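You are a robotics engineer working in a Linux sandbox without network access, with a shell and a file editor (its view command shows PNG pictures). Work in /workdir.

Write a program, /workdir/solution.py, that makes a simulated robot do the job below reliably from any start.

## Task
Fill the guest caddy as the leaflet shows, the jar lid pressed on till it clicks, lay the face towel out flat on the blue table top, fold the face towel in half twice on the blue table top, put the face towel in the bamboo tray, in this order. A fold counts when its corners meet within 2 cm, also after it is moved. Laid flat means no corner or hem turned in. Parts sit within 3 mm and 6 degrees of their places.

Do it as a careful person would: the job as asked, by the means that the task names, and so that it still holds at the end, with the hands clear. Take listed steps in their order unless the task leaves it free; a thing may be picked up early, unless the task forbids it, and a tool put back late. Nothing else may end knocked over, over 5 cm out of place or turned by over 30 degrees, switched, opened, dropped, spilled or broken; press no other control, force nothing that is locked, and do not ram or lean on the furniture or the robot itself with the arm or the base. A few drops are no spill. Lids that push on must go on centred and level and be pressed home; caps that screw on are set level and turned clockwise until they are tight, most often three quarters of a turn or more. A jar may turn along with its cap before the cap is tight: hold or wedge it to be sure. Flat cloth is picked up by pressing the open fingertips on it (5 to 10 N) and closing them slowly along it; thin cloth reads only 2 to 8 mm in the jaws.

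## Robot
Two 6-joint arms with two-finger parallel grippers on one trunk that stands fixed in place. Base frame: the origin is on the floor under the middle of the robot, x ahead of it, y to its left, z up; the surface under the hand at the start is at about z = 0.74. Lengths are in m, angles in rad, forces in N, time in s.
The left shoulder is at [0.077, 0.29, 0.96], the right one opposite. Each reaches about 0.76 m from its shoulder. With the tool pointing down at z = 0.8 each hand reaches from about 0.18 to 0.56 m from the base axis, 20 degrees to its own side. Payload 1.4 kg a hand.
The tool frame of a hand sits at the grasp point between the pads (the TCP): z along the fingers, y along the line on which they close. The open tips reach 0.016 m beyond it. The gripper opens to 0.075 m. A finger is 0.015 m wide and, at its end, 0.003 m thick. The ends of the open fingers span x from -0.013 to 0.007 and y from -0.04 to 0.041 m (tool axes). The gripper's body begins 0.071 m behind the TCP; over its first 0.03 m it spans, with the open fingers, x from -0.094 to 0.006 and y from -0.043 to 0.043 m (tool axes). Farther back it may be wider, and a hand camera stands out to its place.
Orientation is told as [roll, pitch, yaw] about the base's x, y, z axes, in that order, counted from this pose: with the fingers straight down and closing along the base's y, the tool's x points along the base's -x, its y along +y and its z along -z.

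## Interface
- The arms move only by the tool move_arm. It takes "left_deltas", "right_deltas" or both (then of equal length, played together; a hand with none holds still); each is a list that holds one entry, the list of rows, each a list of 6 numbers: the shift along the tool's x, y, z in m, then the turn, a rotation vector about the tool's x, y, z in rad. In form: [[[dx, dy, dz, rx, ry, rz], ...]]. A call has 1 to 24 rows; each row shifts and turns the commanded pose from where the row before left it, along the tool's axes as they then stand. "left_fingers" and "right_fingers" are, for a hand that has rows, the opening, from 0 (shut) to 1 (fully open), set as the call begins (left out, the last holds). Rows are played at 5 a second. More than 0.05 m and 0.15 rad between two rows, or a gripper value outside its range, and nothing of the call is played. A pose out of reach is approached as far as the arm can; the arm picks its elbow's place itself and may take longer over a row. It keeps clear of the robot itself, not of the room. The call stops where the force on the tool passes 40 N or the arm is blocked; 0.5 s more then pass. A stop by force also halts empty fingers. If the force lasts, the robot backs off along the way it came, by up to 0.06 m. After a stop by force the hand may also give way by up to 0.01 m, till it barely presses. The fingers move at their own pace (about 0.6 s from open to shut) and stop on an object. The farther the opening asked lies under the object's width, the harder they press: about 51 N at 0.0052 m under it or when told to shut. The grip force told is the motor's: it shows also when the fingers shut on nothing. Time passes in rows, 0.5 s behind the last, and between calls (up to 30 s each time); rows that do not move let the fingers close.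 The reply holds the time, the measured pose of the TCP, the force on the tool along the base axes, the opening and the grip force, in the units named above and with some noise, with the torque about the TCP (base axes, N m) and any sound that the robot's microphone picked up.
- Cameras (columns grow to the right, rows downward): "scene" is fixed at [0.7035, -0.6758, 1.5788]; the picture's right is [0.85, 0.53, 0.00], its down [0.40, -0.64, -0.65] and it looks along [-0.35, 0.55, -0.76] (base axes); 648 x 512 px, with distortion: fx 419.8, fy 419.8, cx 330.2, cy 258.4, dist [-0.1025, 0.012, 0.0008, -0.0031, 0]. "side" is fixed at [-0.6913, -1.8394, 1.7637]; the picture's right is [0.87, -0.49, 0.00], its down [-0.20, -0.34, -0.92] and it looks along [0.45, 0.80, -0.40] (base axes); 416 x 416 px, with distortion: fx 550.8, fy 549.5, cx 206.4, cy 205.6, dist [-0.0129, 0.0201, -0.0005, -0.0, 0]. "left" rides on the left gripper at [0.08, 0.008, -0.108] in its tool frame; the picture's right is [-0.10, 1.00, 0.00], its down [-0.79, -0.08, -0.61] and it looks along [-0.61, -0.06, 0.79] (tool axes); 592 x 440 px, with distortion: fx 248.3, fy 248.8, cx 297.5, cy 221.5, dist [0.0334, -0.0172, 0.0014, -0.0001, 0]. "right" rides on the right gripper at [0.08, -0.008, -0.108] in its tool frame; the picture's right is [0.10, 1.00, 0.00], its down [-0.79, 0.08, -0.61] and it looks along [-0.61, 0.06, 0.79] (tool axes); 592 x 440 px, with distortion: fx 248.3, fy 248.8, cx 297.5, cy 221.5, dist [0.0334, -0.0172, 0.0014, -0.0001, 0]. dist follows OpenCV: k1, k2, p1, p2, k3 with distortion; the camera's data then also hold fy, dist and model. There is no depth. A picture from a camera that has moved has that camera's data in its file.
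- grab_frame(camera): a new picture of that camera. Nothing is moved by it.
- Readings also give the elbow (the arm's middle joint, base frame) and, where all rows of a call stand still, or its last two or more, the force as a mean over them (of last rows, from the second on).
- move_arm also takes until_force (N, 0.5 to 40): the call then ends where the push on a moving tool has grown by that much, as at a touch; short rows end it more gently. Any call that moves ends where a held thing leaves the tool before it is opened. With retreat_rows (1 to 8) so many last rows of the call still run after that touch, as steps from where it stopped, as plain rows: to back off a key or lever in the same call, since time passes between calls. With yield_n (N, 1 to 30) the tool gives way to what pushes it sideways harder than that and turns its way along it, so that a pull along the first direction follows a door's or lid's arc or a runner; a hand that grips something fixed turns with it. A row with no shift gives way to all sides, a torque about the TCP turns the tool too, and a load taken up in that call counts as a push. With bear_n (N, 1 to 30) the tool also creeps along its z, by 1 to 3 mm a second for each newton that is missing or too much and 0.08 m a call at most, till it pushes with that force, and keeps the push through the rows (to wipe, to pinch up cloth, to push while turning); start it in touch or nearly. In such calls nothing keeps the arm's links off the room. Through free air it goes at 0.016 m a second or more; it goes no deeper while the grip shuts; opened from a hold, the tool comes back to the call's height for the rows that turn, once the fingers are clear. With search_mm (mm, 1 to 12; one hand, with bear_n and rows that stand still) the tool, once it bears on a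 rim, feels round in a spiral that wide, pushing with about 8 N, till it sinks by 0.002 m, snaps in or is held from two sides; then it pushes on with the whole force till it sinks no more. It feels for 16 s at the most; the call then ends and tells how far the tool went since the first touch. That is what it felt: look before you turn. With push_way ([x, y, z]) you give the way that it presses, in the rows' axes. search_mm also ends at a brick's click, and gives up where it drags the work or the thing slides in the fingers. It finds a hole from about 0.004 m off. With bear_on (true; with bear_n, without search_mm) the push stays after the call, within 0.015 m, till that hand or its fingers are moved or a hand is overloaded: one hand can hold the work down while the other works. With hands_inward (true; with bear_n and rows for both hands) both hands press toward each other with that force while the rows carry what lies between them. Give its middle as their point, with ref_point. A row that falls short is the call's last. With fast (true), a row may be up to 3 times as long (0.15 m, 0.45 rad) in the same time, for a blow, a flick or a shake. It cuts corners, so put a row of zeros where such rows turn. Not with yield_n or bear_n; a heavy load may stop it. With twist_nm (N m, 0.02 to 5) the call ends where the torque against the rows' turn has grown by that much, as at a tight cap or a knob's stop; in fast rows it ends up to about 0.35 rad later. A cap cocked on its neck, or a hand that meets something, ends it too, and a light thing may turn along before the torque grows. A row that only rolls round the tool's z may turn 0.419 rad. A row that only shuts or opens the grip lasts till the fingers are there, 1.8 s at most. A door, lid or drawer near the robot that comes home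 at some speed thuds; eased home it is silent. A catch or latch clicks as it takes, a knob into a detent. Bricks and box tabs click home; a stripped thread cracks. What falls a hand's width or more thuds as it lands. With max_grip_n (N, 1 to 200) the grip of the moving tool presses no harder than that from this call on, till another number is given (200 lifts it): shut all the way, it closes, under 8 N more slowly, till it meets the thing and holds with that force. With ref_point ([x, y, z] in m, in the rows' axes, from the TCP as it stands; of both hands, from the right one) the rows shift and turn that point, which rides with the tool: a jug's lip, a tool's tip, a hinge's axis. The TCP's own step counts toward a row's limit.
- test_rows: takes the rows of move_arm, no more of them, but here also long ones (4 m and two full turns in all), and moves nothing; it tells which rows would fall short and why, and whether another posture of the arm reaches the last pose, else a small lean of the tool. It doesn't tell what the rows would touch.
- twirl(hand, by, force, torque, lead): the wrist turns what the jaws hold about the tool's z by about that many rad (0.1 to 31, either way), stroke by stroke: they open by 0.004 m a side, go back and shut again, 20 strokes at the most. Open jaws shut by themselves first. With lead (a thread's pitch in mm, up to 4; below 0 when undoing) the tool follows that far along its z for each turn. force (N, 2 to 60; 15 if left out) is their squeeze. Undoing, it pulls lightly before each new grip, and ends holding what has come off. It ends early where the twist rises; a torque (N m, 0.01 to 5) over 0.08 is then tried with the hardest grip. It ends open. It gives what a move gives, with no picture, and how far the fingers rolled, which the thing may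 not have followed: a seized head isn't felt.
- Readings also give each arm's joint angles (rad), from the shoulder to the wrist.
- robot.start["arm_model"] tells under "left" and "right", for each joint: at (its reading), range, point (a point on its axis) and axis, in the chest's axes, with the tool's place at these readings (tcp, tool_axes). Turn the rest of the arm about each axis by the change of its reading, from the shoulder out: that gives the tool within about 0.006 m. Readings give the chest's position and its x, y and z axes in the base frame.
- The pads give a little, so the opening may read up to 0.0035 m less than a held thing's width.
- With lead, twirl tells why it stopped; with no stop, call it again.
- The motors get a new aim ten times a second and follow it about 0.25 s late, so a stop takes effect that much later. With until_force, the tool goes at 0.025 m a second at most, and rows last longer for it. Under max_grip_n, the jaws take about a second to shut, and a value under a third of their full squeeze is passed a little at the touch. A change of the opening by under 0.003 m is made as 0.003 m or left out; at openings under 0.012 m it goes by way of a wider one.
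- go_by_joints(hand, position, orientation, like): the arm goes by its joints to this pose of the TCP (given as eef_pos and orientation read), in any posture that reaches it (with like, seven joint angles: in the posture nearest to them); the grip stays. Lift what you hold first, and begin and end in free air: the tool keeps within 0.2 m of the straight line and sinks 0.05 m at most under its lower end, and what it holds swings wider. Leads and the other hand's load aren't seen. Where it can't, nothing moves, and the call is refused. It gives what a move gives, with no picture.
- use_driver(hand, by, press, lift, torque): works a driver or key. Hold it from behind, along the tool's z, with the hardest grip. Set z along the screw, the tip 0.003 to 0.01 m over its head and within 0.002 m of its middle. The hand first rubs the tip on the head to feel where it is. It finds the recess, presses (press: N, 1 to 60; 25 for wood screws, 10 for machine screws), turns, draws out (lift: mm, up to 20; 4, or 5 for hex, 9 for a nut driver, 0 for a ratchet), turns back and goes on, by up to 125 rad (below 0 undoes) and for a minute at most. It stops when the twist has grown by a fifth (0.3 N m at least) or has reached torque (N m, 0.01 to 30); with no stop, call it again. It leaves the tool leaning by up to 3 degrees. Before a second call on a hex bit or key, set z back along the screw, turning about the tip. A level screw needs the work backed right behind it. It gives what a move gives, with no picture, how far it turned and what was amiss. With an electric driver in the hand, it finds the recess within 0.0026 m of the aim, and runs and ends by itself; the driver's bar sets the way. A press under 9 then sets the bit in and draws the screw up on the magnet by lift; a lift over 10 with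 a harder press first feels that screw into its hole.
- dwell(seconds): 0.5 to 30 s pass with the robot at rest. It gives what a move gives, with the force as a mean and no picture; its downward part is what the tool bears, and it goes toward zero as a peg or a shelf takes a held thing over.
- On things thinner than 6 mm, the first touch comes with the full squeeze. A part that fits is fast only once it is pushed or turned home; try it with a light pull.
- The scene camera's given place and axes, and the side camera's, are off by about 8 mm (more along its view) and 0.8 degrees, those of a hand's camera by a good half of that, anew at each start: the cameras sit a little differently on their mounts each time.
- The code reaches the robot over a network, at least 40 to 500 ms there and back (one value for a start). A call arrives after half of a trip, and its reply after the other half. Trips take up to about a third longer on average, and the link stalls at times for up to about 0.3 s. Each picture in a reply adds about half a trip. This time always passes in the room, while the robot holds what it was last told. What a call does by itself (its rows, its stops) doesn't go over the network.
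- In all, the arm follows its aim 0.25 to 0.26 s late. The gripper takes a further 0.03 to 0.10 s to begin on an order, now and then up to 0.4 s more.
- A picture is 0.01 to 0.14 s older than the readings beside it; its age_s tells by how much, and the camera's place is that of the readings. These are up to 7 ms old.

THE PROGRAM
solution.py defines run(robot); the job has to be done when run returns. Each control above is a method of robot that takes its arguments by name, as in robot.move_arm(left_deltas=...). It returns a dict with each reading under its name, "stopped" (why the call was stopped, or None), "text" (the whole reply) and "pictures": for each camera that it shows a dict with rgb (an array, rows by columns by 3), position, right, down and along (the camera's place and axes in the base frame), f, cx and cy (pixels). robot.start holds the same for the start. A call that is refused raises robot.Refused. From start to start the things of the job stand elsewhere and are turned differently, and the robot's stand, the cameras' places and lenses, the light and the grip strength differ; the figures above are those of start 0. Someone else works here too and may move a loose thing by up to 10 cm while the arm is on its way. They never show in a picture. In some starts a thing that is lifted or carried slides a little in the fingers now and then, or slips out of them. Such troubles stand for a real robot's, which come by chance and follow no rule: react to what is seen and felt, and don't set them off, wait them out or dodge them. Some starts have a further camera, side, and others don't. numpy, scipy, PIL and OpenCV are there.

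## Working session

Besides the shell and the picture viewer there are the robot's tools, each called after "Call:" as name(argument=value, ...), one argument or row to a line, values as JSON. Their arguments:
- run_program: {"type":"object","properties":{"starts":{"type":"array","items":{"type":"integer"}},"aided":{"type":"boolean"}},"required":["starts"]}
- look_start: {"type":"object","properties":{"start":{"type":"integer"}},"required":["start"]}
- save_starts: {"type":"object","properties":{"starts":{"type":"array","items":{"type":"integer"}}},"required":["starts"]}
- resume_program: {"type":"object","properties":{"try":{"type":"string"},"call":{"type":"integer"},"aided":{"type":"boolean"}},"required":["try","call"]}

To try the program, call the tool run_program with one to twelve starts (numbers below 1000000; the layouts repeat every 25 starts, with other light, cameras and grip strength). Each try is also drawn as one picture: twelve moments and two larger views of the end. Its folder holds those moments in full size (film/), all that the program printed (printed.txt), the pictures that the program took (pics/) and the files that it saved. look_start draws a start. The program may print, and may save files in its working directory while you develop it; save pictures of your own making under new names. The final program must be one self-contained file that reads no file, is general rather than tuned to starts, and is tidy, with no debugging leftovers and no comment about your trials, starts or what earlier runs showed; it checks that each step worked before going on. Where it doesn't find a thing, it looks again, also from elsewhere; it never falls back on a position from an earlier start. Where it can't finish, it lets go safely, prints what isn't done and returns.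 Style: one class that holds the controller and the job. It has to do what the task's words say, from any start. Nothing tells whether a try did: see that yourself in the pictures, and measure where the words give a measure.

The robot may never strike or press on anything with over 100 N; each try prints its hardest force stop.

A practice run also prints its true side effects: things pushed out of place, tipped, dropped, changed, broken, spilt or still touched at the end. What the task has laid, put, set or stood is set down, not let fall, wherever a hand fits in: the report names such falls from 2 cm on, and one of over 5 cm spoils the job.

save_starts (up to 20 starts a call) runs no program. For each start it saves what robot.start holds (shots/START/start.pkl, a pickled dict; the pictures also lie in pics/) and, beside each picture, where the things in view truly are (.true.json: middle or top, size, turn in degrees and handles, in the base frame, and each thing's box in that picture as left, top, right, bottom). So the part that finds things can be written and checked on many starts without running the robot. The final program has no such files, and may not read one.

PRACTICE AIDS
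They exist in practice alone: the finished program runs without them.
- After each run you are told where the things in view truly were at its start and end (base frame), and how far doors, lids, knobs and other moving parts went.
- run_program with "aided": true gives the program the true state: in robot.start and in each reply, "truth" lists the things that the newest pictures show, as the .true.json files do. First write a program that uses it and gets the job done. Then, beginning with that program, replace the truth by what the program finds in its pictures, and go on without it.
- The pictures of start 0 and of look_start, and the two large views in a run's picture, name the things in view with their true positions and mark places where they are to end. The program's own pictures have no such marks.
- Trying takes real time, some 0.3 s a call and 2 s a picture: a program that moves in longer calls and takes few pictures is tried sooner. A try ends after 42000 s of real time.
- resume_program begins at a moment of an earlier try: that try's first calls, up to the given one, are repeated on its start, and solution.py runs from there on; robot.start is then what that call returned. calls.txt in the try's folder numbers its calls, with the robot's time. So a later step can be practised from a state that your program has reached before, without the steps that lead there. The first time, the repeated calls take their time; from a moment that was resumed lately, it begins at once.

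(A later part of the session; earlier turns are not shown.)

```bash
cd /workdir && cat dev/xr.py dev/x12.py dev/xw.py dev/x6.py
```

```text
def snap(J, tag=None):
    return rel(J, tag) if tag else tw(J)
_ta = tool_axes
def tool_axes(yaw=0.0, pitch=0.0, roll=0.0):
    return yawed(yaw) @ rot([roll, 0.0, 0.0]) @ rot([0.0, -pitch, 0.0]) @ DOWN
def attitude(first, last, share):
    a, b = (np.array([s.yaw, s.pitch, getattr(s, 'roll', 0.0)]) for s in (first, last))
    return a + share * (b - a)
def ridge_spot(J, hand, a, b, inset, bias=0.0, turn=0.0, pitch=None):
    """a, b: corner records of an edge; the hand faces into the cloth"""
    along = unit(b.xy - a.xy); inward = unit(a.inward - (a.inward @ along) * along)
    tip = at((a.xy + b.xy) / 2 + inset * inward + bias * along, CLOTH); f = J.bearing(hand, tip)
    s = Record(tip=tip, yaw=f + wrap(heading(inward) + turn - f), pitch=pitch)
    s.ends = (Record(**vars(a)), Record(**vars(b))); s.inward = inward; s.along = along
    return s
def ridge_sight(J, spots, opening):
    J.travel({h: J.aloft(h, [at(s.tip[:2], CLOTH + 0.06)], [(s.yaw, s.pitch)])[0] for h, s in spots.items()}, opening)
    for h, s in spots.items():
        v = J.look(h); new = [near_corner(v, c) for c in s.ends]
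        s.tip = s.tip + at(np.mean([n - c.xy for n, c in zip(new, s.ends)], 0), 0)
        for n, c in zip(new, s.ends): c.xy = n
def ridge_pinch(J, spots, opening, press, grip=50.0):
    poses = {h: tip_at(s.tip, CLOTH, tool_axes(s.yaw, s.pitch)) for h, s in spots.items()}
    J.move({h: [raised(p, 0.035)] for h, p in poses.items()}, step=0.02)
    for h, p in poses.items(): J.settle(h, raised(p, 0.035))
    J.move({h: [p] for h, p in poses.items()}, step=0.008, press=press, rest=1)
    log('down', {h: im(J.tip(h) - s.tip) for h, s in spots.items()})
    J.grip(dict.fromkeys(spots, 0.0), max_grip_n=grip)
    snap(J, 'pinched')
    J.move({h: [raised(p, 0.015)] for h, p in poses.items()}, step=0.008)
def ridge_lay(J, spots, middle, turn, sign, length=0.135, drag=0.03, low=0.018, high=0.02, roll=0.7, back=0.02, rel_open=0.03, pitches=None):
    """lifts, turns, then lays with the hems trailing; the cloth's middle ends at middle"""
    m0 = np.mean([s.tip[:2] for s in spots.values()], 0); R = yawed(turn)[:2, :2]
    way = sign * R @ unit(-turned_left(spots['left'].tip[:2] - spots['right'].tip[:2]))
    end = {h: middle + 0.07 * way + R @ (s.tip[:2] - m0) for h, s in spots.items()}
    def over(h, far, z): return at(end[h] - far * way, TABLE + z)
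    def rolled(k): return {h: Record(yaw=s.yaw + turn, pitch=pitches[h] if pitches else s.pitch, roll=-k * roll * np.sign(way @ yawed(s.yaw + turn)[:2, 1])) for h, s in spots.items()}
    top = length + high + 0.01
    J.carry({h: [at(s.tip, TABLE + z) for z in (0.06, top)] for h, s in spots.items()}, spots, spots, 0.015, rest=2)
    snap(J, 'hang')
    lines = swung([spots[h].tip for h in HANDS], [over(h, length + drag, 0) for h in HANDS], np.linspace(0, 1, 6))
    J.carry({h: [at(p, TABLE + top) for p in line] for h, line in zip(HANDS, lines)}, spots, rolled(0), 0.015, rest=2)
    steps = [(length + drag - 0.01, length + 0.005), (length - 0.025, length - 0.035)]
    J.carry({h: [over(h, *x) for x in steps] for h in spots}, rolled(0), rolled(0.6), 0.012)
    snap(J, 'landing')
    J.carry({h: [over(h, *x) for x in [(0.05, 0.045), (0.02, low + 0.01), (0.0, low)]] for h in spots}, rolled(0.6), rolled(1), 0.012)
    snap(J, 'laid'); log({h: (J.pose(h)[1][:, 2].round(2).tolist()) for h in spots})
    J.grip(dict.fromkeys(spots, rel_open), rows=2)
    out = {h: at(unit(end[h] - end[OTHER[h]]), 0) for h in spots}
    J.carry({h: [over(h, -back, low + 0.02) + 0.01 * out[h], over(h, -2 * back, 0.08) + 0.03 * out[h]] for h in spots}, rolled(1), rolled(0.5), 0.012)
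    snap(J, 'free')
def foldA(J, sq, middle, turn, sign, opening=0.042, press=6.0, inset=0.02, bias=0.0, **k):
    c = corners_of(sq)
    spots = {'left': ridge_spot(J, 'left', c[0], c[3], inset, -sign * bias, pitch=0.3), 'right': ridge_spot(J, 'right', c[1], c[2], inset, -sign * bias, np.pi, pitch=0.0)}
    ridge_sight(J, spots, opening); ridge_pinch(J, spots, opening, press)
    ridge_lay(J, spots, np.array(middle), turn, sign, **k)
def foldB(J, q, turn, sign, opening=0.045, press=6.0, inset=0.017, bias=0.0, pitch=0.62, **k):
    if norm(q[0] - q[1]) > norm(q[1] - q[2]): q = np.roll(q, -1 if (q[0] - q[1])[0] > 0 else 1, 0)
    if q[0][1] < q[1][1]: q = np.roll(q, 2, 0)
    c = corners_of(q); log('strip', im(q))
    spots = {'left': ridge_spot(J, 'left', c[0], c[3], inset, -sign * bias, pitch=pitch), 'right': ridge_spot(J, 'right', c[1], c[2], inset, -sign * bias, pitch=pitch)}
    J.travel({h: J.aloft(h, [at(s.tip[:2], CLOTH + 0.06)], [(s.yaw, s.pitch)])[0] for h, s in spots.items()}, opening)
    ridge_pinch(J, spots, opening, press)
    ridge_lay(J, spots, q.mean(0), turn, sign, **k)
def flip2(J, opening=0.045, press=6.0, inset=0.03, across=0.065, height=0.09, roll0=0.0, roll=0.85, low=0.025, short=0.045, back=0.025, pitch=0.0, rel_open=0.035):
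    t = tw(J); hem = t[:, :2]; far = hem[:, 0].mean() > J.robot.thing('face towel')['centre'][0]
    L, R = hem[hem[:, 1].argsort()[2:]].mean(0), hem[hem[:, 1].argsort()[:2]].mean(0)
    way = unit(R - L); inw = turned_left(way) * (-1 if far else 1)
    a = L + across * inw; b = R + across * inw
    J.park('left')
    s = Record(tip=at(a + inset * way, CLOTH), yaw=heading(turned_left(way)), pitch=pitch, roll=roll0); spots = {'right': s}
    J.travel({'right': J.aloft('right', [at(s.tip[:2], CLOTH + 0.06)], [(s.yaw, s.pitch)])[0]}, opening)
    ridge_pinch(J, spots, opening, press)
    t = tw(J); R2 = t[t[:, 1].argsort()[:2], :2].mean(0); b = b + R2 - R
    put = Record(yaw=s.yaw, pitch=0.0, roll=roll); mid = Record(yaw=s.yaw, pitch=0.0, roll=roll / 2)
    line = arc(J.tip('right'), at(b - short * way, TABLE + low), height)
    J.carry({'right': line[1:7]}, spots, spots, 0.012); snap(J, 'up')
    J.carry({'right': line[7:14]}, spots, {'right': mid}, 0.012); snap(J, 'top')
    J.carry({'right': line[14:21]}, {'right': mid}, {'right': put}, 0.012); snap(J, 'over')
    J.carry({'right': line[21:]}, {'right': put}, {'right': put}, 0.012); snap(J, 'laid'); J.look('right')
    J.grip({'right': rel_open}, rows=2)
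    J.carry({'right': [line[-1] + at(back * way, 0.015), line[-1] + at(2 * back * way, 0.06)]}, {'right': put}, {'right': mid}, 0.012)
    snap(J, 'free'); J.look('right')
def low_pose(xy, z, yaw, pitch, roll, opening):
    """pose with the inner edge of the lower finger's end at xy, z"""
    axes = tool_axes(yaw, pitch, roll)
    return at(xy, z) - axes @ (TIP + [0, -np.sign(roll) * opening / 2, 0]), axes
def scoop(J, hand, edge, way, stages, press=5.0, pitch=0.0, grip=50.0, looks=False):
    """stages: opening, roll, place of the low tip (from the edge), its height"""
    yaw = wrap(heading(turned_left(way)) - J.bearing(hand, edge), np.pi) + J.bearing(hand, edge)
    sg = np.sign(way @ yawed(yaw)[:2, 1])
    def P(o, r, far, z=0.0): return low_pose(edge + far * way, TABLE + z, yaw, pitch, sg * r, max(o, 0.004))
    first = stages[0][:3]
    J.travel({hand: P(*first, 0.05)}, first[0])
    J.look(hand)
    J.go(hand, P(*first, 0.015), step=0.02); J.settle(hand, P(*first, 0.015))
    J.go(hand, P(*first), step=0.008, press=press, rest=1)
    def tell(tag):
        p, ax = J.pose(hand); w = J.reading[hand + '_opening']; t = p + ax @ (TIP + [0, -sg * w / 2, 0])
        log(tag, 'low tip', im([(t[:2] - edge) @ way, t[2] - TABLE]), 'jaws', mm(w), 'F', J.force(hand).round(0).tolist())
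        if looks: J.look(hand)
    tell('down')
    for st in stages[1:]:
        if len(st) > 4:
            J.go(hand, P(*st[:4]), step=st[4], opening=st[0], max_grip_n=grip)
        else:
            q = reach(J.true_arm(hand), *P(*st))[0]
            aim = q + J.give(hand, q, -press * UP)
            J.play({hand: [J.aims[hand] + s * (aim - J.aims[hand]) for s in (0.2, 0.4, 0.6, 0.8, 1.0)]}, {hand: st[0]}, max_grip_n=grip)
        tell('stage')
    return yaw, sg
def lab(J, hand, end, across=0.055, **k):
    t = tw(J)[:, :2]; L, R = t[t[:, 1].argsort()[2:]], t[t[:, 1].argsort()[:2]]
    way = unit(R.mean(0) - L.mean(0)) * (1 if end == 'L' else -1); mine = L if end == 'L' else R
    inw = turned_left(way); inw = inw * np.sign(inw @ (np.array(J.robot.thing('face towel')['centre'][:2]) - t.mean(0)))
    edge = mine[np.argmin(mine @ way)] + across * inw
    yaw, sg = scoop(J, hand, edge, way, **k); snap(J, 'pinched')
    p, ax = J.pose(hand)
    J.go(hand, (p + at(0.02 * way, 0.06), ax), step=0.01); J.look(hand); J.grip({hand: 0.0}, rows=12); t = snap(J); t = t[np.argsort(-t[:, 2])[:2]]; log('HELD', mm(J.reading[hand + '_opening']), 'corners along fingers', im((J.tip(hand) - t) @ ax[:, 2]), 'up', im(t[:, 2] - J.tip(hand)[2]))
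    J.go(hand, (p + at(-0.012 * way, 0.003), ax), step=0.01)
    J.grip({hand: 0.03}, rows=2); J.go(hand, (p + at(-0.04 * way, 0.01), ax), (p + at(-0.04 * way, 0.06), ax), step=0.01); snap(J, 'free')
def flip3(J, across=0.06, height=0.095, roll=0.55, low=0.016, short=0.012, pitch=0.45, rel_open=0.024, out=((0.014, 0.008), (0.035, 0.05)), **k):
    hand = 'right'
    t = tw(J)[:, :2]; L, R = t[t[:, 1].argsort()[2:]], t[t[:, 1].argsort()[:2]]
    way = unit(R.mean(0) - L.mean(0))
    inw = turned_left(way); inw = inw * np.sign(inw @ (np.array(J.robot.thing('face towel')['centre'][:2]) - t.mean(0)))
    edge = L[np.argmin(L @ way)] + across * inw
    J.park('left')
    yaw, sg = scoop(J, hand, edge, way, pitch=pitch, **k); t = snap(J, 'pinched')[:, :2]
    L, R = t[t[:, 1].argsort()[2:]], t[t[:, 1].argsort()[:2]]
    goal = R.mean(0) + ((J.tip(hand)[:2] - L.mean(0)) @ inw) * inw - short * way
    line = arc(J.tip(hand), at(goal, TABLE + low), height); r0 = sg * k['stages'][-1][1]
    rolls = r0 + (roll - r0) * np.linspace(0, 1, 25)
    poses = [tip_at(p, p[2], tool_axes(yaw, pitch, r)) for p, r in zip(line, rolls)]
    for a, b, tag in ((1, 7, 'up'), (7, 14, 'top'), (14, 21, 'over'), (21, 25, 'laid')):
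        J.go(hand, *poses[a:b], step=0.02); snap(J, tag)
    J.look(hand)
    J.grip({hand: rel_open}, rows=2); snap(J, 'landing'); p, ax = poses[-1]
    J.go(hand, *[(p + at(f * way, z), ax) for f, z in out], step=0.01); snap(J, 'free'); J.look(hand)
    return way, inw, yaw
def transfer(J, way, inw, across=0.05, pitch=0.0, roll=0.6, **k):
    hand = 'right'; t = tw(J)[:, :2]
    edge = t.mean(0) + ((t - t.mean(0)) @ way).max() * way + across * inw
    yaw, sg = scoop(J, hand, edge, -way, pitch=pitch, **k); snap(J, 'pinched')
    p, ax = J.pose(hand); tip = J.tip(hand)
    tray = J.things['tray'].p; end = at(tray[:2] + [-0.068, 0.075 - across], TABLE + 0.025); fw = np.array([1.0, 0, 0])
    def P(tip, y, r): return tip_at(tip, tip[2], tool_axes(y, pitch, r))
    J.go(hand, P(tip + at(-0.02 * way, 0.06), yaw, 0.4), P(tip + at(-0.07 * way, 0.14), yaw, 0.3), P(tip + at(-0.1 * way, 0.19), yaw, 0.2), step=0.015); snap(J, 'hang'); J.look(hand)
    end = at(tray[:2] + [-0.068, -(0.075 - across) * np.sign(inw @ turned_left(way)) * -1], TABLE + 0.025); y2 = -np.pi / 2
    J.go(hand, P(at(end + 0.15 * fw, TABLE + 0.19), y2, 0.3), step=0.02, rest=2); snap(J, 'over')
    J.go(hand, *[P(at(end + f * fw, TABLE + z), y2, r) for f, z, r in ((.15, .16, .3), (.115, .115, .4), (.05, .06, .55), (.02, .035, roll), (0, .027, roll))], step=0.012); snap(J, 'laid'); J.look(hand)
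    J.grip({hand: 0.03}, rows=2); p, ax = J.pose(hand)
    J.go(hand, (p - 0.02 * fw + 0.015 * UP, ax), (p - 0.035 * fw + 0.06 * UP, ax), step=0.01); snap(J, 'free'); J.look(hand)
def strip_truth(J):
    t = tw(J)[:, :2]; c = np.array(J.robot.thing('face towel')['centre'][:2])
    j = 1 + norm(t[1:] - t[0]).argmin(); a = (t[0] + t[j]) / 2; b = (t.sum(0) - 2 * a) / 2
    n = turned_left(unit(b - a)); n = n * np.sign(n @ (c - a))
    q = np.array([a, b, b + 0.14 * n, a + 0.14 * n]); q = q[np.argsort([heading(p - q.mean(0)) for p in q])]
    return np.roll(q, -np.argmin((q - q.mean(0)) @ [1.0, -1.0]), 0)
def twist(J, hand, c0, c1, angle, press=4.0, opening=0.07, yaw0=None):
    yaw0 = J.bearing(hand, c0) - angle / 2 if yaw0 is None else yaw0
    def P(s, z=0.008): return tip_at(c0 + s * (c1 - c0), TABLE + z, tool_axes(yaw0 + s * angle))
    J.park(OTHER[hand]); J.travel({hand: P(0, 0.05)}, opening)
    J.go(hand, P(0), step=0.01, press=press, rest=1)
    qs = J.route(hand, [P(s) for s in np.linspace(0, 1, 21)[1:]], [1] * 20)[1:]
    J.play({hand: [q + J.give(hand, q, -press * UP) for q in qs]}); snap(J, 'laid'); log(J.force(hand), heading(J.pose(hand)[1][:, 1]) - np.pi / 2 - yaw0)
    J.go(hand, P(1, 0.06), step=0.012); snap(J, 'free')
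def layers(J, tag, way):
    """corner offsets along way (longer = more) and across, from the mean"""
    c = tw(J); d = c[:, :2] - c[:, :2].mean(0)
    log(tag, 'LAYERS along', im(d @ way), 'across', im(d @ turned_left(way)), 'z', im(c[:, 2] - TABLE), 'wide', im(norm(d[:, None] - d).max()))
def transferA(J, crease, way, stages, press=5.0, roll=0.6, low=0.025, length=0.13, drag=0.02, margin=0.035, side=0.0, rel_open=0.03):
    hand = 'right'; J.park('left')
    yaw, sg = scoop(J, hand, crease, way, stages, press=press); snap(J, 'pinched'); layers(J, 'gripped', way); J.look(hand)
    tip = J.tip(hand); r0 = stages[-1][1]
    def P(xy, z, y, r): return tip_at(xy, TABLE + z, tool_axes(y, 0.0, sg * r))
    J.go(hand, P(tip[:2] + 0.015 * way, 0.06, yaw, r0), P(tip[:2] + 0.06 * way, 0.13, yaw, 0.4), P(tip[:2] + 0.08 * way, 0.19, yaw, 0.3), step=0.015); snap(J, 'hang')
    fw = yawed(side)[:2, 0]; y2 = yaw + wrap(side - heading(way)); end = J.things['tray'].p[:2] - (0.1 - margin) * fw
    J.go(hand, P(end + (length + drag) * fw, 0.19, y2, 0.3), step=0.02, rest=2); snap(J, 'over')
    J.go(hand, *[P(end + f * fw, z + .005, y2, r) for f, z, r in ((length + drag - .01, length + .005, .3), (length - .025, length - .035, .4), (.05, .045, roll), (.02, low + .01, roll), (0, low, roll))], step=0.012); snap(J, 'laid'); layers(J, 'held', fw)
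    J.grip({hand: rel_open}, rows=2); p, ax = J.pose(hand)
    J.go(hand, (p + at(-0.015 * fw, 0.02), ax), (p + at(-0.03 * fw, 0.06), ax), step=0.01); snap(J, 'free'); layers(J, 'TRAY', fw)
def main(robot):
    J = resumed(robot); rel(J, 'half'); way = np.array([1.0, 0.0])
    if 'twist' in ARGS:
        q = strip_truth(J); twist(J, 'right', q.mean(0), np.array([0.43, -0.12]), **ARGS['twist']); J.park('right'); J.look('right')
    if 'fold' in ARGS:
        q = strip_truth(J); way = unit(q[3] - q[0]); foldB(J, q, 0.0, -1, **ARGS['fold']); layers(J, 'QUARTER', way)
        J.park(*HANDS); J.look('right')
    if 'move' in ARGS:
        t = tw(J); c = np.array(J.robot.thing('face towel')['centre'][:2]); box = np.array(J.robot.thing('face towel')['corners'])[:, :2]; log('box', im(box))
        way = np.array(ARGS.get('way', way)); near = box[np.argsort(box @ way)[:2]]
        transferA(J, near.mean(0), way, **ARGS['move']); J.park('right'); snap(J, 'end')
run = tapped(main)

def tw(J, tag=None, cams=('scene',)):
    for c in cams: J.robot.grab_frame(camera=c)
    t = J.robot.thing('face towel')
    if t is None: return log(tag, 'no truth')
    c = np.array(t['own_corners'])
    if tag: log(tag, 'open', t['lies_open'], 'top', t['top_z'], (c * 1000).round().astype(int).tolist(), 'sides', mm(norm(c - np.roll(c, -1, 0))), 'jaws', jaws(J))
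    return c
def jaws(J): return mm([J.reading[h + '_opening'] for h in HANDS])
def seen(J, tag, points=None):
    cl = J.see_towel(points); q = quadrangle(cl); tw(J, tag); fl = flat_corners(cl)
    log('   seen', fl is not None, round(cl.seen.mean(), 2), 'area', round(cl.area, 4), q and (mm(q.corners), 'sides', mm(q.sides), 'missing', mm(q.missing), 'misfit', mm(q.misfit)))
    return cl, fl
_nc = near_corner
def near_corner(v, c):
    r = _nc(v, c); log('near', v.hand, im(r), im(r - c.xy)); return r
spy('pinch', lambda J, r, spots, *a, **k: (lambda c: f'jaws {jaws(J)} ' + str({h: (int(norm(c - J.tip(h)).argmin()), mm(norm(c - J.tip(h)).min())) for h in spots}))(tw(J)))
def im(v): return (np.asarray(v) * 1000).round().astype(int).tolist()
def rel(J, tag):
    c = tw(J); d = norm(c[:, None, :2] - c[:, :2])
    log(tag, im(c), 'open', J.robot.thing('face towel')['lies_open'], 'near', im(np.sort(d, 1)[:, 1]), 'wide', im(d.max()), jaws(J), [im(J.tip(h)) for h in HANDS if J.tip(h)[2] < .795])
    return c
def square_of(c):
    c = c[np.argsort([heading(p - c.mean(0)) for p in c]), :2]; return np.roll(c, -np.argmin(c @ [1.0, -1.0]), 0)
_ls = GuestCaddyJob.let_slip
def let_slip(J, spots, *a):
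    rel(J, 'held'); _ls(J, spots, *a); rel(J, 'free')
GuestCaddyJob.let_slip = let_slip
_do = GuestCaddyJob.draw_out
def draw_out(J, *a):
    rel(J, 'hang'); _do(J, *a)
GuestCaddyJob.draw_out = draw_out
def flatten(J, sq, points):
    for i in range(5):
        cl, fl = seen(J, 'LOOK', points); points = sq
        if fl is not None: return fl
        plan = J.best_lay(cl, sq)
        if plan is None: raise Trouble('no plan')
        log('LAY', {h: (mm(o.take.tip[:2]), round(o.take.yaw, 2), o.take.pitch, round(o.put.yaw, 2), o.put.pitch) for h, o in plan.items()})
        try: J.lay(plan, sq)
        except Trouble as e: log('TROUBLE', e); J.withdraw(HANDS)
    raise Trouble('not flat')
def folds(J, fl):
    J.fold_away(fl)
    cl, _ = seen(J, 'HALF', np.array([fl[2], fl[3], (fl[0] + fl[3]) / 2, (fl[1] + fl[2]) / 2])); q = quadrangle(cl).corners
    J.fold_across(q)
    cl, _ = seen(J, 'QUARTER', np.array([q[1], q[2], (q[0] + q[1]) / 2, (q[3] + q[2]) / 2])); q = quadrangle(cl).corners
    J.move_to_tray(q)
    J.park(*HANDS); rel(J, 'END')
def main(robot):
    J = GuestCaddyJob(robot)
    J.find(['caddy', 'tray'], HANDS)
    for n in SEATS:
        t = true_of(J, n)
        if t: J.things[n] = Record(p=t[0], axes=yawed(t[1]))
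    sq = J.towel_place(); log('square', mm(sq))
    folds(J, flatten(J, sq, sq + [0.04, 0]))
run = tapped(main)
```

View /workdir/view/a.png

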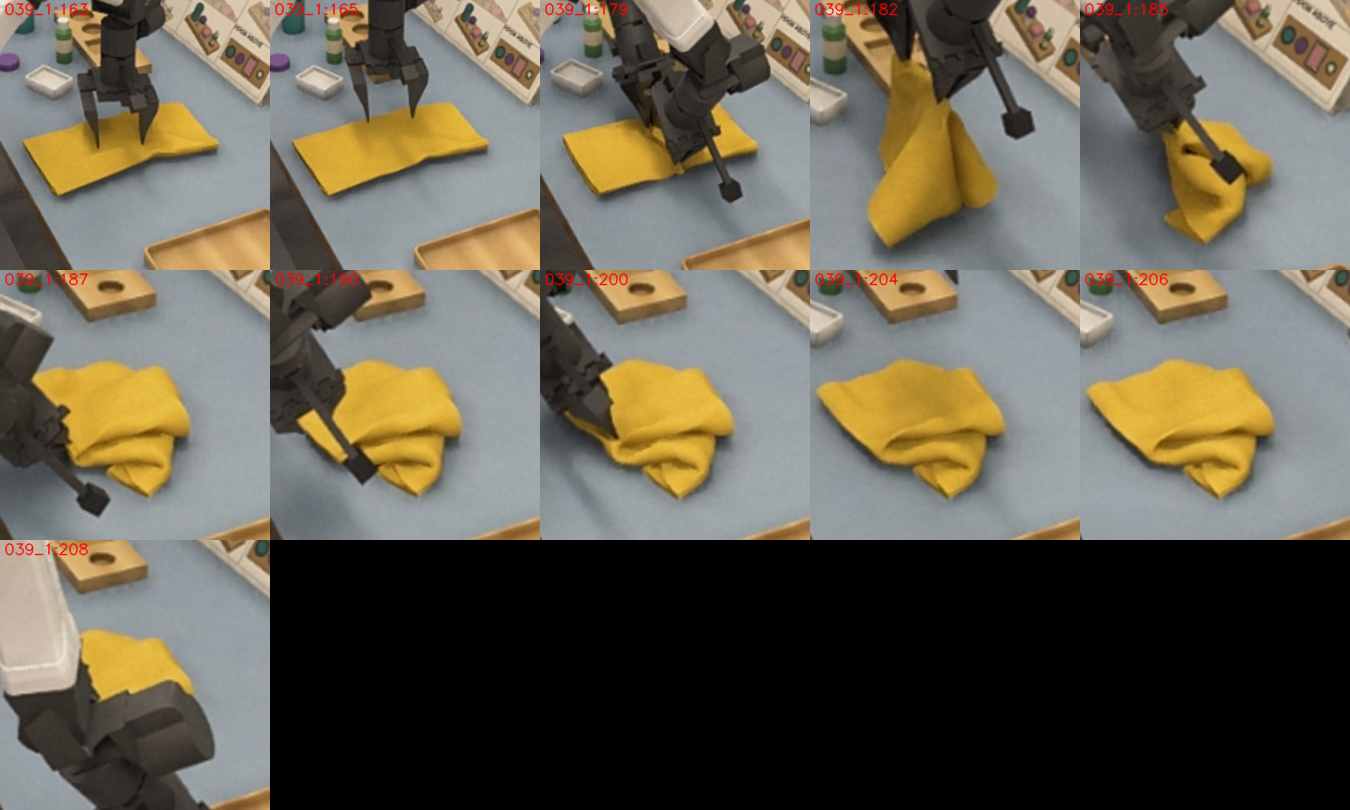

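```bash
cd /workdir && cat src/00_head.py src/10_geom.py src/20_shapes.py src/37_body.py
```

```text
"""Fills the guest caddy, then lays the face towel flat, folds it twice and puts it in the tray.

All poses are in the base frame.  The arms' readings and the cameras' mounts are a few degrees
off, so one Kalman filter learns their errors from the outlines of the caddy and the tray; each
grasp and each insertion is then aimed from a picture taken just before it.
"""
from itertools import permutations, product
from types import SimpleNamespace as Record

import cv2
import numpy as np
from scipy.ndimage import gaussian_filter1d, map_coordinates, maximum_filter1d
from scipy.spatial.distance import cdist
from scipy.spatial.transform import Rotation

TABLE = 0.74
SAFE = 0.885    # an empty hand with its TCP above this passes over all things
UP = np.array([0.0, 0.0, 1.0])
OPENING = 0.075
HANDS = ("left", "right")
SIDE = {"left": 1.0, "right": -1.0}
OTHER = {"left": "right", "right": "left"}


class Trouble(Exception):
    """A step that cannot be done as things stand."""


# ---------------------------------------------------------------------------- geometry

DOWN = np.diag([-1.0, 1.0, -1.0])


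def rot(vector):
    return cv2.Rodrigues(np.array(vector, float))[0]


def rotvec(matrix):
    return Rotation.from_matrix(matrix).as_rotvec()


def yawed(angle):
    return rot([0.0, 0.0, angle])


def tool_axes(yaw=0.0, pitch=0.0, roll=0.0):
    """Axes of a hand that faces the way of yaw and whose fingers lean ahead by pitch."""
    return yawed(yaw) @ rot([0.0, -pitch, 0.0]) @ rot([roll, 0.0, 0.0]) @ DOWN


def heading(vector):
    return float(np.arctan2(vector[1], vector[0]))


def wrap(angle, period=2 * np.pi):
    return (angle + period / 2) % period - period / 2


def norm(vector):
    return np.linalg.norm(vector, axis=-1)


def unit(vector):
    return vector / np.maximum(norm(vector), 1e-12)[..., None]


def skew(v):
    return np.array([[0.0, -v[2], v[1]], [v[2], 0.0, -v[0]], [-v[1], v[0], 0.0]])


def at(xy, z):
    return np.array([xy[0], xy[1], z], float)


def turned_left(xy):
    return np.stack([-xy[..., 1], xy[..., 0]], -1)


def ring(half_x, half_y, corner, z, count=32):
    """Points round a rectangle with rounded corners; a circle where all three sizes agree."""
    angles = (np.arange(count) + 0.5) * 2 * np.pi / count
    way = np.column_stack([np.cos(angles), np.sin(angles)])
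    xy = np.sign(way) * [half_x - corner, half_y - corner] + corner * way
    return np.column_stack([xy, np.full(count, z)])


def circle(radius, z):
    return ring(radius, radius, radius, z)


def resampled(points, step, closed=True):
    """Evenly spread points along a polyline, and its direction at each."""
    ends = np.roll(points, -1, 0) if closed else points[1:]
    starts = points[:len(ends)]
    lengths = norm(ends - starts)
    run = np.concatenate([[0.0], np.cumsum(lengths)])
    where = np.arange(step / 2, run[-1], step)
    i = np.searchsorted(run, where, side="right") - 1
    ways = unit(ends - starts)[i]
    return starts[i] + ways * (where - run[i])[:, None], ways


def chain(model, chest):
    """The arm's six joints as lines in the base frame."""
    used = [i for i, axis in enumerate(model["axis"]) if any(axis)]
    return Record(
        used=used, zero=np.array(model["at"])[used], limits=np.array(model["range"])[used],
        points=np.array(model["point"])[used] + chest, axes=unit(np.array(model["axis"])[used]),
        tcp=np.array(model["tcp"]) + chest, tool=rot(rotvec(np.array(model["tool_axes"]).T)))


def forward(arm, q):
    """TCP, tool axes, joint points and joint axes at the angles q."""
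    turn, shift = np.eye(3), np.zeros(3)
    points, axes = np.empty((6, 3)), np.empty((6, 3))
    for i in range(6):
        points[i], axes[i] = turn @ arm.points[i] + shift, turn @ arm.axes[i]
        turn = turn @ rot(arm.axes[i] * (q[i] - arm.zero[i]))
        shift = points[i] - turn @ arm.points[i]
    return turn @ arm.tcp + shift, turn @ arm.tool, points, axes


def jacobian(tcp, points, axes):
    """Turn and shift of the TCP (six rows) for each joint (six columns)."""
    return np.vstack([axes.T, np.cross(axes, tcp - points).T])


def inverse(arm, p, axes, q, margin=0.0):
    """Joint angles for a pose, starting from q, and by how much they miss it."""
    weight = np.array([0.3, 0.3, 0.3, 1.0, 1.0, 1.0])
    low, high = arm.limits[:, 0] + margin, arm.limits[:, 1] - margin
    miss = np.inf
    for _ in range(40):
        tcp, tool, points, lines = forward(arm, q)
        error = weight * np.concatenate([cv2.Rodrigues(axes @ tool.T)[0].ravel(), p - tcp])
        before, miss = miss, norm(error)
        if miss < 5e-5 or abs(before - miss) < 1e-3 * miss:
            break
        slope = weight[:, None] * jacobian(tcp, points, lines)
        step = np.linalg.solve(slope.T @ slope + 1e-4 * np.eye(6), slope.T @ error)
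        q = np.clip(q + step * min(1.0, 0.5 / np.abs(step).max()), low, high)
    return q, miss


def reach(arm, p, axes, margin=0.0):
    """Like inverse, from the arm's usual posture turned towards the pose."""
    swing = heading(p - arm.points[0]) - heading(arm.tcp - arm.points[0])
    q = arm.zero.copy()
    q[0] += swing * arm.axes[0, 2]
    q[5] = wrap(q[5] + (heading(axes[:, 1]) - heading(arm.tool[:, 1]) - swing) * arm.axes[5, 2])
    return inverse(arm, p, axes, q, margin)


# ---------------------------------------------------------------------------- the things

# Colours as log(red / green) and log(blue / green), counted from the table's, with their spread.
COLOURS = {
    "table": (0.0, 0.0, 0.075, 0.075), "white": (0.125, -0.16, 0.09, 0.11),
    "wood": (0.3, -0.53, 0.17, 0.24), "towel": (0.32, -1.15, 0.25, 0.33),
    "pink": (0.45, -0.04, 0.19, 0.16), "purple": (0.38, 0.38, 0.22, 0.22),
    "teal": (-0.65, -0.09, 0.42, 0.17), "green": (-0.28, -0.54, 0.22, 0.27),
}


def shape(colours, bodies, size, lines=(), period=None):
    """A thing as convex bodies (their corners), with edges that are bright on their left side.

    size is half its length along x and y, and its height; period is the least turn that
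    leaves it looking the same, or None for a round thing.
    """
    edges = [resampled(line, 0.004) for line in lines] or [(np.empty((0, 3)), np.empty((0, 3)))]
    return Record(colours=colours, bodies=[np.vstack(body) for body in bodies], period=period,
                  size=np.array(size), edges=np.vstack([e[0] for e in edges]),
                  ways=np.vstack([e[1] for e in edges]))


# Where each part belongs: along the caddy's y, and the height of its foot over the table.
SEATS = {"dish": (-0.0315, 0.008), "soap": (-0.0315, 0.022), "jar": (0.0335, 0.008),
         "lid": (0.0335, 0.050), "bottle": (-0.0945, 0.008), "mug": (0.0935, 0.008)}
RECESSES = {"dish": (0.0367, 0.0267, 0.0005), "jar": (0.0226,) * 3, "bottle": (0.0167,) * 3,
            "mug": (0.0247,) * 3}
SHAPES = {
    "caddy": shape(["wood"], [[ring(0.048, 0.13, 0.0, z, 4) for z in (0.0, 0.022)]],
                   (0.048, 0.13, 0.022), period=2 * np.pi,
                   lines=[ring(0.048, 0.13, 0.0, 0.022, 4)]
                   + [ring(*size, 0.0205)[::-1] + [0, SEATS[part][0], 0]
                      for part, size in RECESSES.items()]),
    "tray": shape(["wood"], [[ring(0.105, 0.105, 0.011, z) for z in (0.0, 0.022)]],
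                  (0.105, 0.105, 0.022), period=np.pi / 2,
                  lines=[ring(0.105, 0.105, 0.011, 0.022), ring(0.1, 0.1, 0.007, 0.022)[::-1]]),
    "dish": shape(["white"], [[ring(0.036, 0.026, 0.003, z, 16) for z in (0.001, 0.0255)]],
                  (0.036, 0.026, 0.026), period=np.pi),
    "soap": shape(["pink"], [[ring(0.028 - d, 0.0185 - d, 0.005 - d, z, 16) for d, z in
                              ((0.003, 0.0), (0.0, 0.004), (0.0, 0.018), (0.003, 0.022))]],
                  (0.028, 0.0185, 0.022), period=np.pi),
    "jar": shape(["white"], [[circle(0.0218, 0.001), circle(0.0218, 0.043)],
                             [circle(0.0195, 0.043), circle(0.0195, 0.054)]],
                 (0.022, 0.022, 0.054)),
    "lid": shape(["purple"], [[circle(0.023, 0.0), circle(0.023, 0.015)]], (0.023, 0.023, 0.015)),
    "bottle": shape(["green", "white"], [[circle(0.0158, 0.0), circle(0.0158, 0.066)],
                                         [circle(0.01, 0.07), circle(0.01, 0.089)]],
                    (0.016, 0.016, 0.089)),
    "mug": shape(["teal"], [[circle(0.024, 0.0), circle(0.027, 0.085)]], (0.027, 0.027, 0.085)),
}


def hold(name, height, width, depth, bed=("caddy",), force=25.0):
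    """How a part is held: the height of the fingers' ends over its foot and its width there;
    how deep it goes into its seat, and what the fingers may come near to there."""
    return Record(height=height, width=width, depth=depth, bed=bed, force=force,
                  rise=SHAPES[name].size[2] - height + 0.03)


HOLDS = {"dish": hold("dish", 0.016, 0.052, 0.014),
         "soap": hold("soap", 0.011, 0.037, 0.012, ("caddy", "dish")),
         "jar": hold("jar", 0.028, 0.044, 0.014),
         "lid": hold("lid", 0.004, 0.046, 0.012, ("jar",)),
         "bottle": hold("bottle", 0.042, 0.032, 0.014),
         "mug": hold("mug", 0.064, 0.053, 0.014)}

# The open finger on the side of +y as its camera sees it: up the back, over the tip, down the pad.
FINGER_LINE = np.array([
    [0.006, 0.0523, -0.0289], [0.006, 0.0478, -0.0189], [0.006, 0.0444, -0.0089],
    [0.006, 0.0428, 0.0011], [0.007, 0.0401, 0.0111], [0.0072, 0.0375, 0.0111],
    [-0.007, 0.0375, 0.0111], [-0.0146, 0.0375, 0.0031], [-0.0275, 0.0376, -0.0149]])


def on_table(x, y):
    return 0.12 < x < 0.85 and -0.8 < y < 0.7


# ---------------------------------------------------------------------------- keeping clear

TIP = np.array([0.001, 0.0, 0.016])   # middle of the fingers' ends, in the tool frame
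PAD = np.array([-0.002, 0.0, 0.016])  # where the pads take a part, at their ends


def block(x, y, z, step=0.018):
    """Points all over a box, given by its ranges."""
    lines = [np.linspace(low, high, int((high - low) / step) + 2) for low, high in (x, y, z)]
    return np.array(list(product(*lines)))


HAND_BODY = np.vstack([
    block((-0.094, 0.007), (-0.046, 0.046), (-0.1, -0.06)),
    block((-0.076, -0.012), (-0.032, 0.032), (-0.22, -0.1), 0.03),
    block((-0.022, 0.022), (-0.03, 0.03), (-0.025, 0.0), 0.015) @ rot([0.0, 0.66, 0.0])
    + [0.08, 0.0, -0.108],
    block((0.0, 0.055), (-0.012, 0.012), (-0.145, -0.115))])
# Cuts through a finger: z, how far its front stands out along -x, and its thickness.
FINGER_CUTS = [(0.016, 0.006, 0.003), (0.008, 0.014, 0.0045), (-0.004, 0.026, 0.007),
               (-0.014, 0.037, 0.011), (-0.024, 0.048, 0.015), (-0.035, 0.062, 0.025),
               (-0.045, 0.075, 0.035), (-0.06, 0.094, 0.035)]
FINGER = np.vstack([block((-front, 0.008), (0.0, thick), (z, z), 0.01)
                    for z, front, thick in FINGER_CUTS])


def hand_points(p, axes, opening):
    finger = FINGER + [0.0, opening / 2, 0.0]
    return np.vstack([HAND_BODY, finger, finger * [1, -1, 1]]) @ axes.T + p


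def hand_mask(view, opening):
    """Where the view's own hand hides the room."""
    canvas, level = np.zeros_like(view.dark), FINGER[:, 2]
    pieces = [FINGER[(level <= low[0]) & (level >= high[0])] + [0.0, opening / 2, 0.0]
              for low, high in zip(FINGER_CUTS, FINGER_CUTS[1:])]
    draw_bodies(canvas, view, pieces + [piece * [1, -1, 1] for piece in pieces]
                + [block((-0.094, 0.007), (-0.075, 0.075), (-0.1, -0.06), 0.2)],
                view.tcp, view.tool)
    thick = cv2.morphologyEx(view.dark, cv2.MORPH_OPEN, np.ones((25, 25), np.uint8))
    thick[:len(thick) // 2] = 0
    return (cv2.dilate(canvas, np.ones((13, 13), np.uint8)) & view.dark
            | cv2.erode(canvas, np.ones((9, 9), np.uint8)) | thick)


def solid(p, axes, size, corner=0.0):
    """A box with rounded upright edges; p is the middle of its foot, size as for a shape."""
    return Record(middle=p + axes[:, 2] * size[2] / 2, axes=axes, corner=corner,
                  half=np.array([size[0] - corner, size[1] - corner, size[2] / 2]))


def solid_of(name, thing):
    size = SHAPES[name].size
    return solid(thing.p, thing.axes, size, 0.0 if SHAPES[name].period else size[0])


def gaps(points, solids):
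    """The least distance from the points to each of the solids; below zero inside it."""
    least = []
    for box in solids:
        out = np.abs((points - box.middle) @ box.axes) - box.half
        aside = norm(np.maximum(out[:, :2], 0)) + np.minimum(out[:, :2].max(1), 0) - box.corner
        out = np.column_stack([aside, out[:, 2]])
        least.append((norm(np.maximum(out, 0)) + np.minimum(out.max(1), 0)).min())
    return np.array(least or [np.inf])


def body_gap(arm, q, opening):
    """The gap between a hand and the robot's stand, its trunk and its own upper arm."""
    p, axes, joints, _ = forward(arm, q)
    upper = resampled(np.vstack([joints[0] - 0.05 * UP, joints[:3]]), 0.02, closed=False)[0]
    return min(cdist(HAND_BODY @ axes.T + p, upper).min() - 0.055,
               gaps(hand_points(p, axes, opening), [STAND, TRUNK]).min())


def arms_gap(arms, angles, opening):
    """The gap between the two arms at these joint angles."""
    balls = []
    for hand in HANDS:
        p, axes, joints, _ = forward(arms[hand], angles[hand])
        links, points = resampled(joints[1:], 0.025, closed=False)[0], hand_points(p, axes, opening)
        balls.append((np.vstack([links, points]),
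                      np.repeat([0.057, 0.01], [len(links), len(points)])))
    (left, left_radii), (right, right_radii) = balls
    return (cdist(left, right) - left_radii[:, None] - right_radii).min()


STAND = solid(np.array([0.0, 0.0, 0.77]), np.eye(3), (0.166, 0.465, 0.102))
TRUNK = solid(np.array([0.0, 0.0, 0.81]), np.eye(3), (0.065, 0.065, 0.8))


def leaflet_solid(ends, table):
    """The leaflet, which leans back from a lower edge of which this much was seen.  It may go on
    from either end, to its full width or as far as the map does not show bare table."""
    length, way = norm(ends[1] - ends[0]), unit(ends[1] - ends[0])
    more = np.arange(0.0, max(0.42 - length, 0.0) + 0.005, 0.005)[:, None]
    for i, outward in enumerate((-way, way)):
        x, y = ((ends[i] + more * outward - 0.02 * turned_left(way) - PLAN[0, 0]) / 0.001).T
        bare = map_coordinates(cv2.blur(table, (15, 15)), [x, y], order=0) > 0.6
        ends[i] += more[np.argmax(bare) if bare.any() else -1] * outward
    axes = yawed(heading(way) - np.pi / 2) @ rot([0.0, 0.63, 0.0])
    return solid(at(ends.mean(0), TABLE) + 0.03 * axes[:, 0], axes,
                 (0.03, norm(ends[1] - ends[0]) / 2 + 0.005, 0.33))


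def tip_at(xy, z, axes):
    """The pose that puts the fingers' ends at a place."""
    return at(xy, z) - axes @ TIP, axes


def raised(pose, height):
    return pose[0] + height * UP, pose[1]


def attitude(first, last, share):
    """Yaw and pitch of a hand part of the way from one spot to another."""
    return first.yaw + share * (last.yaw - first.yaw), first.pitch + share * (last.pitch - first.pitch)


def plan_cost(plan):
    return sum(option.cost for option in plan.values())
```

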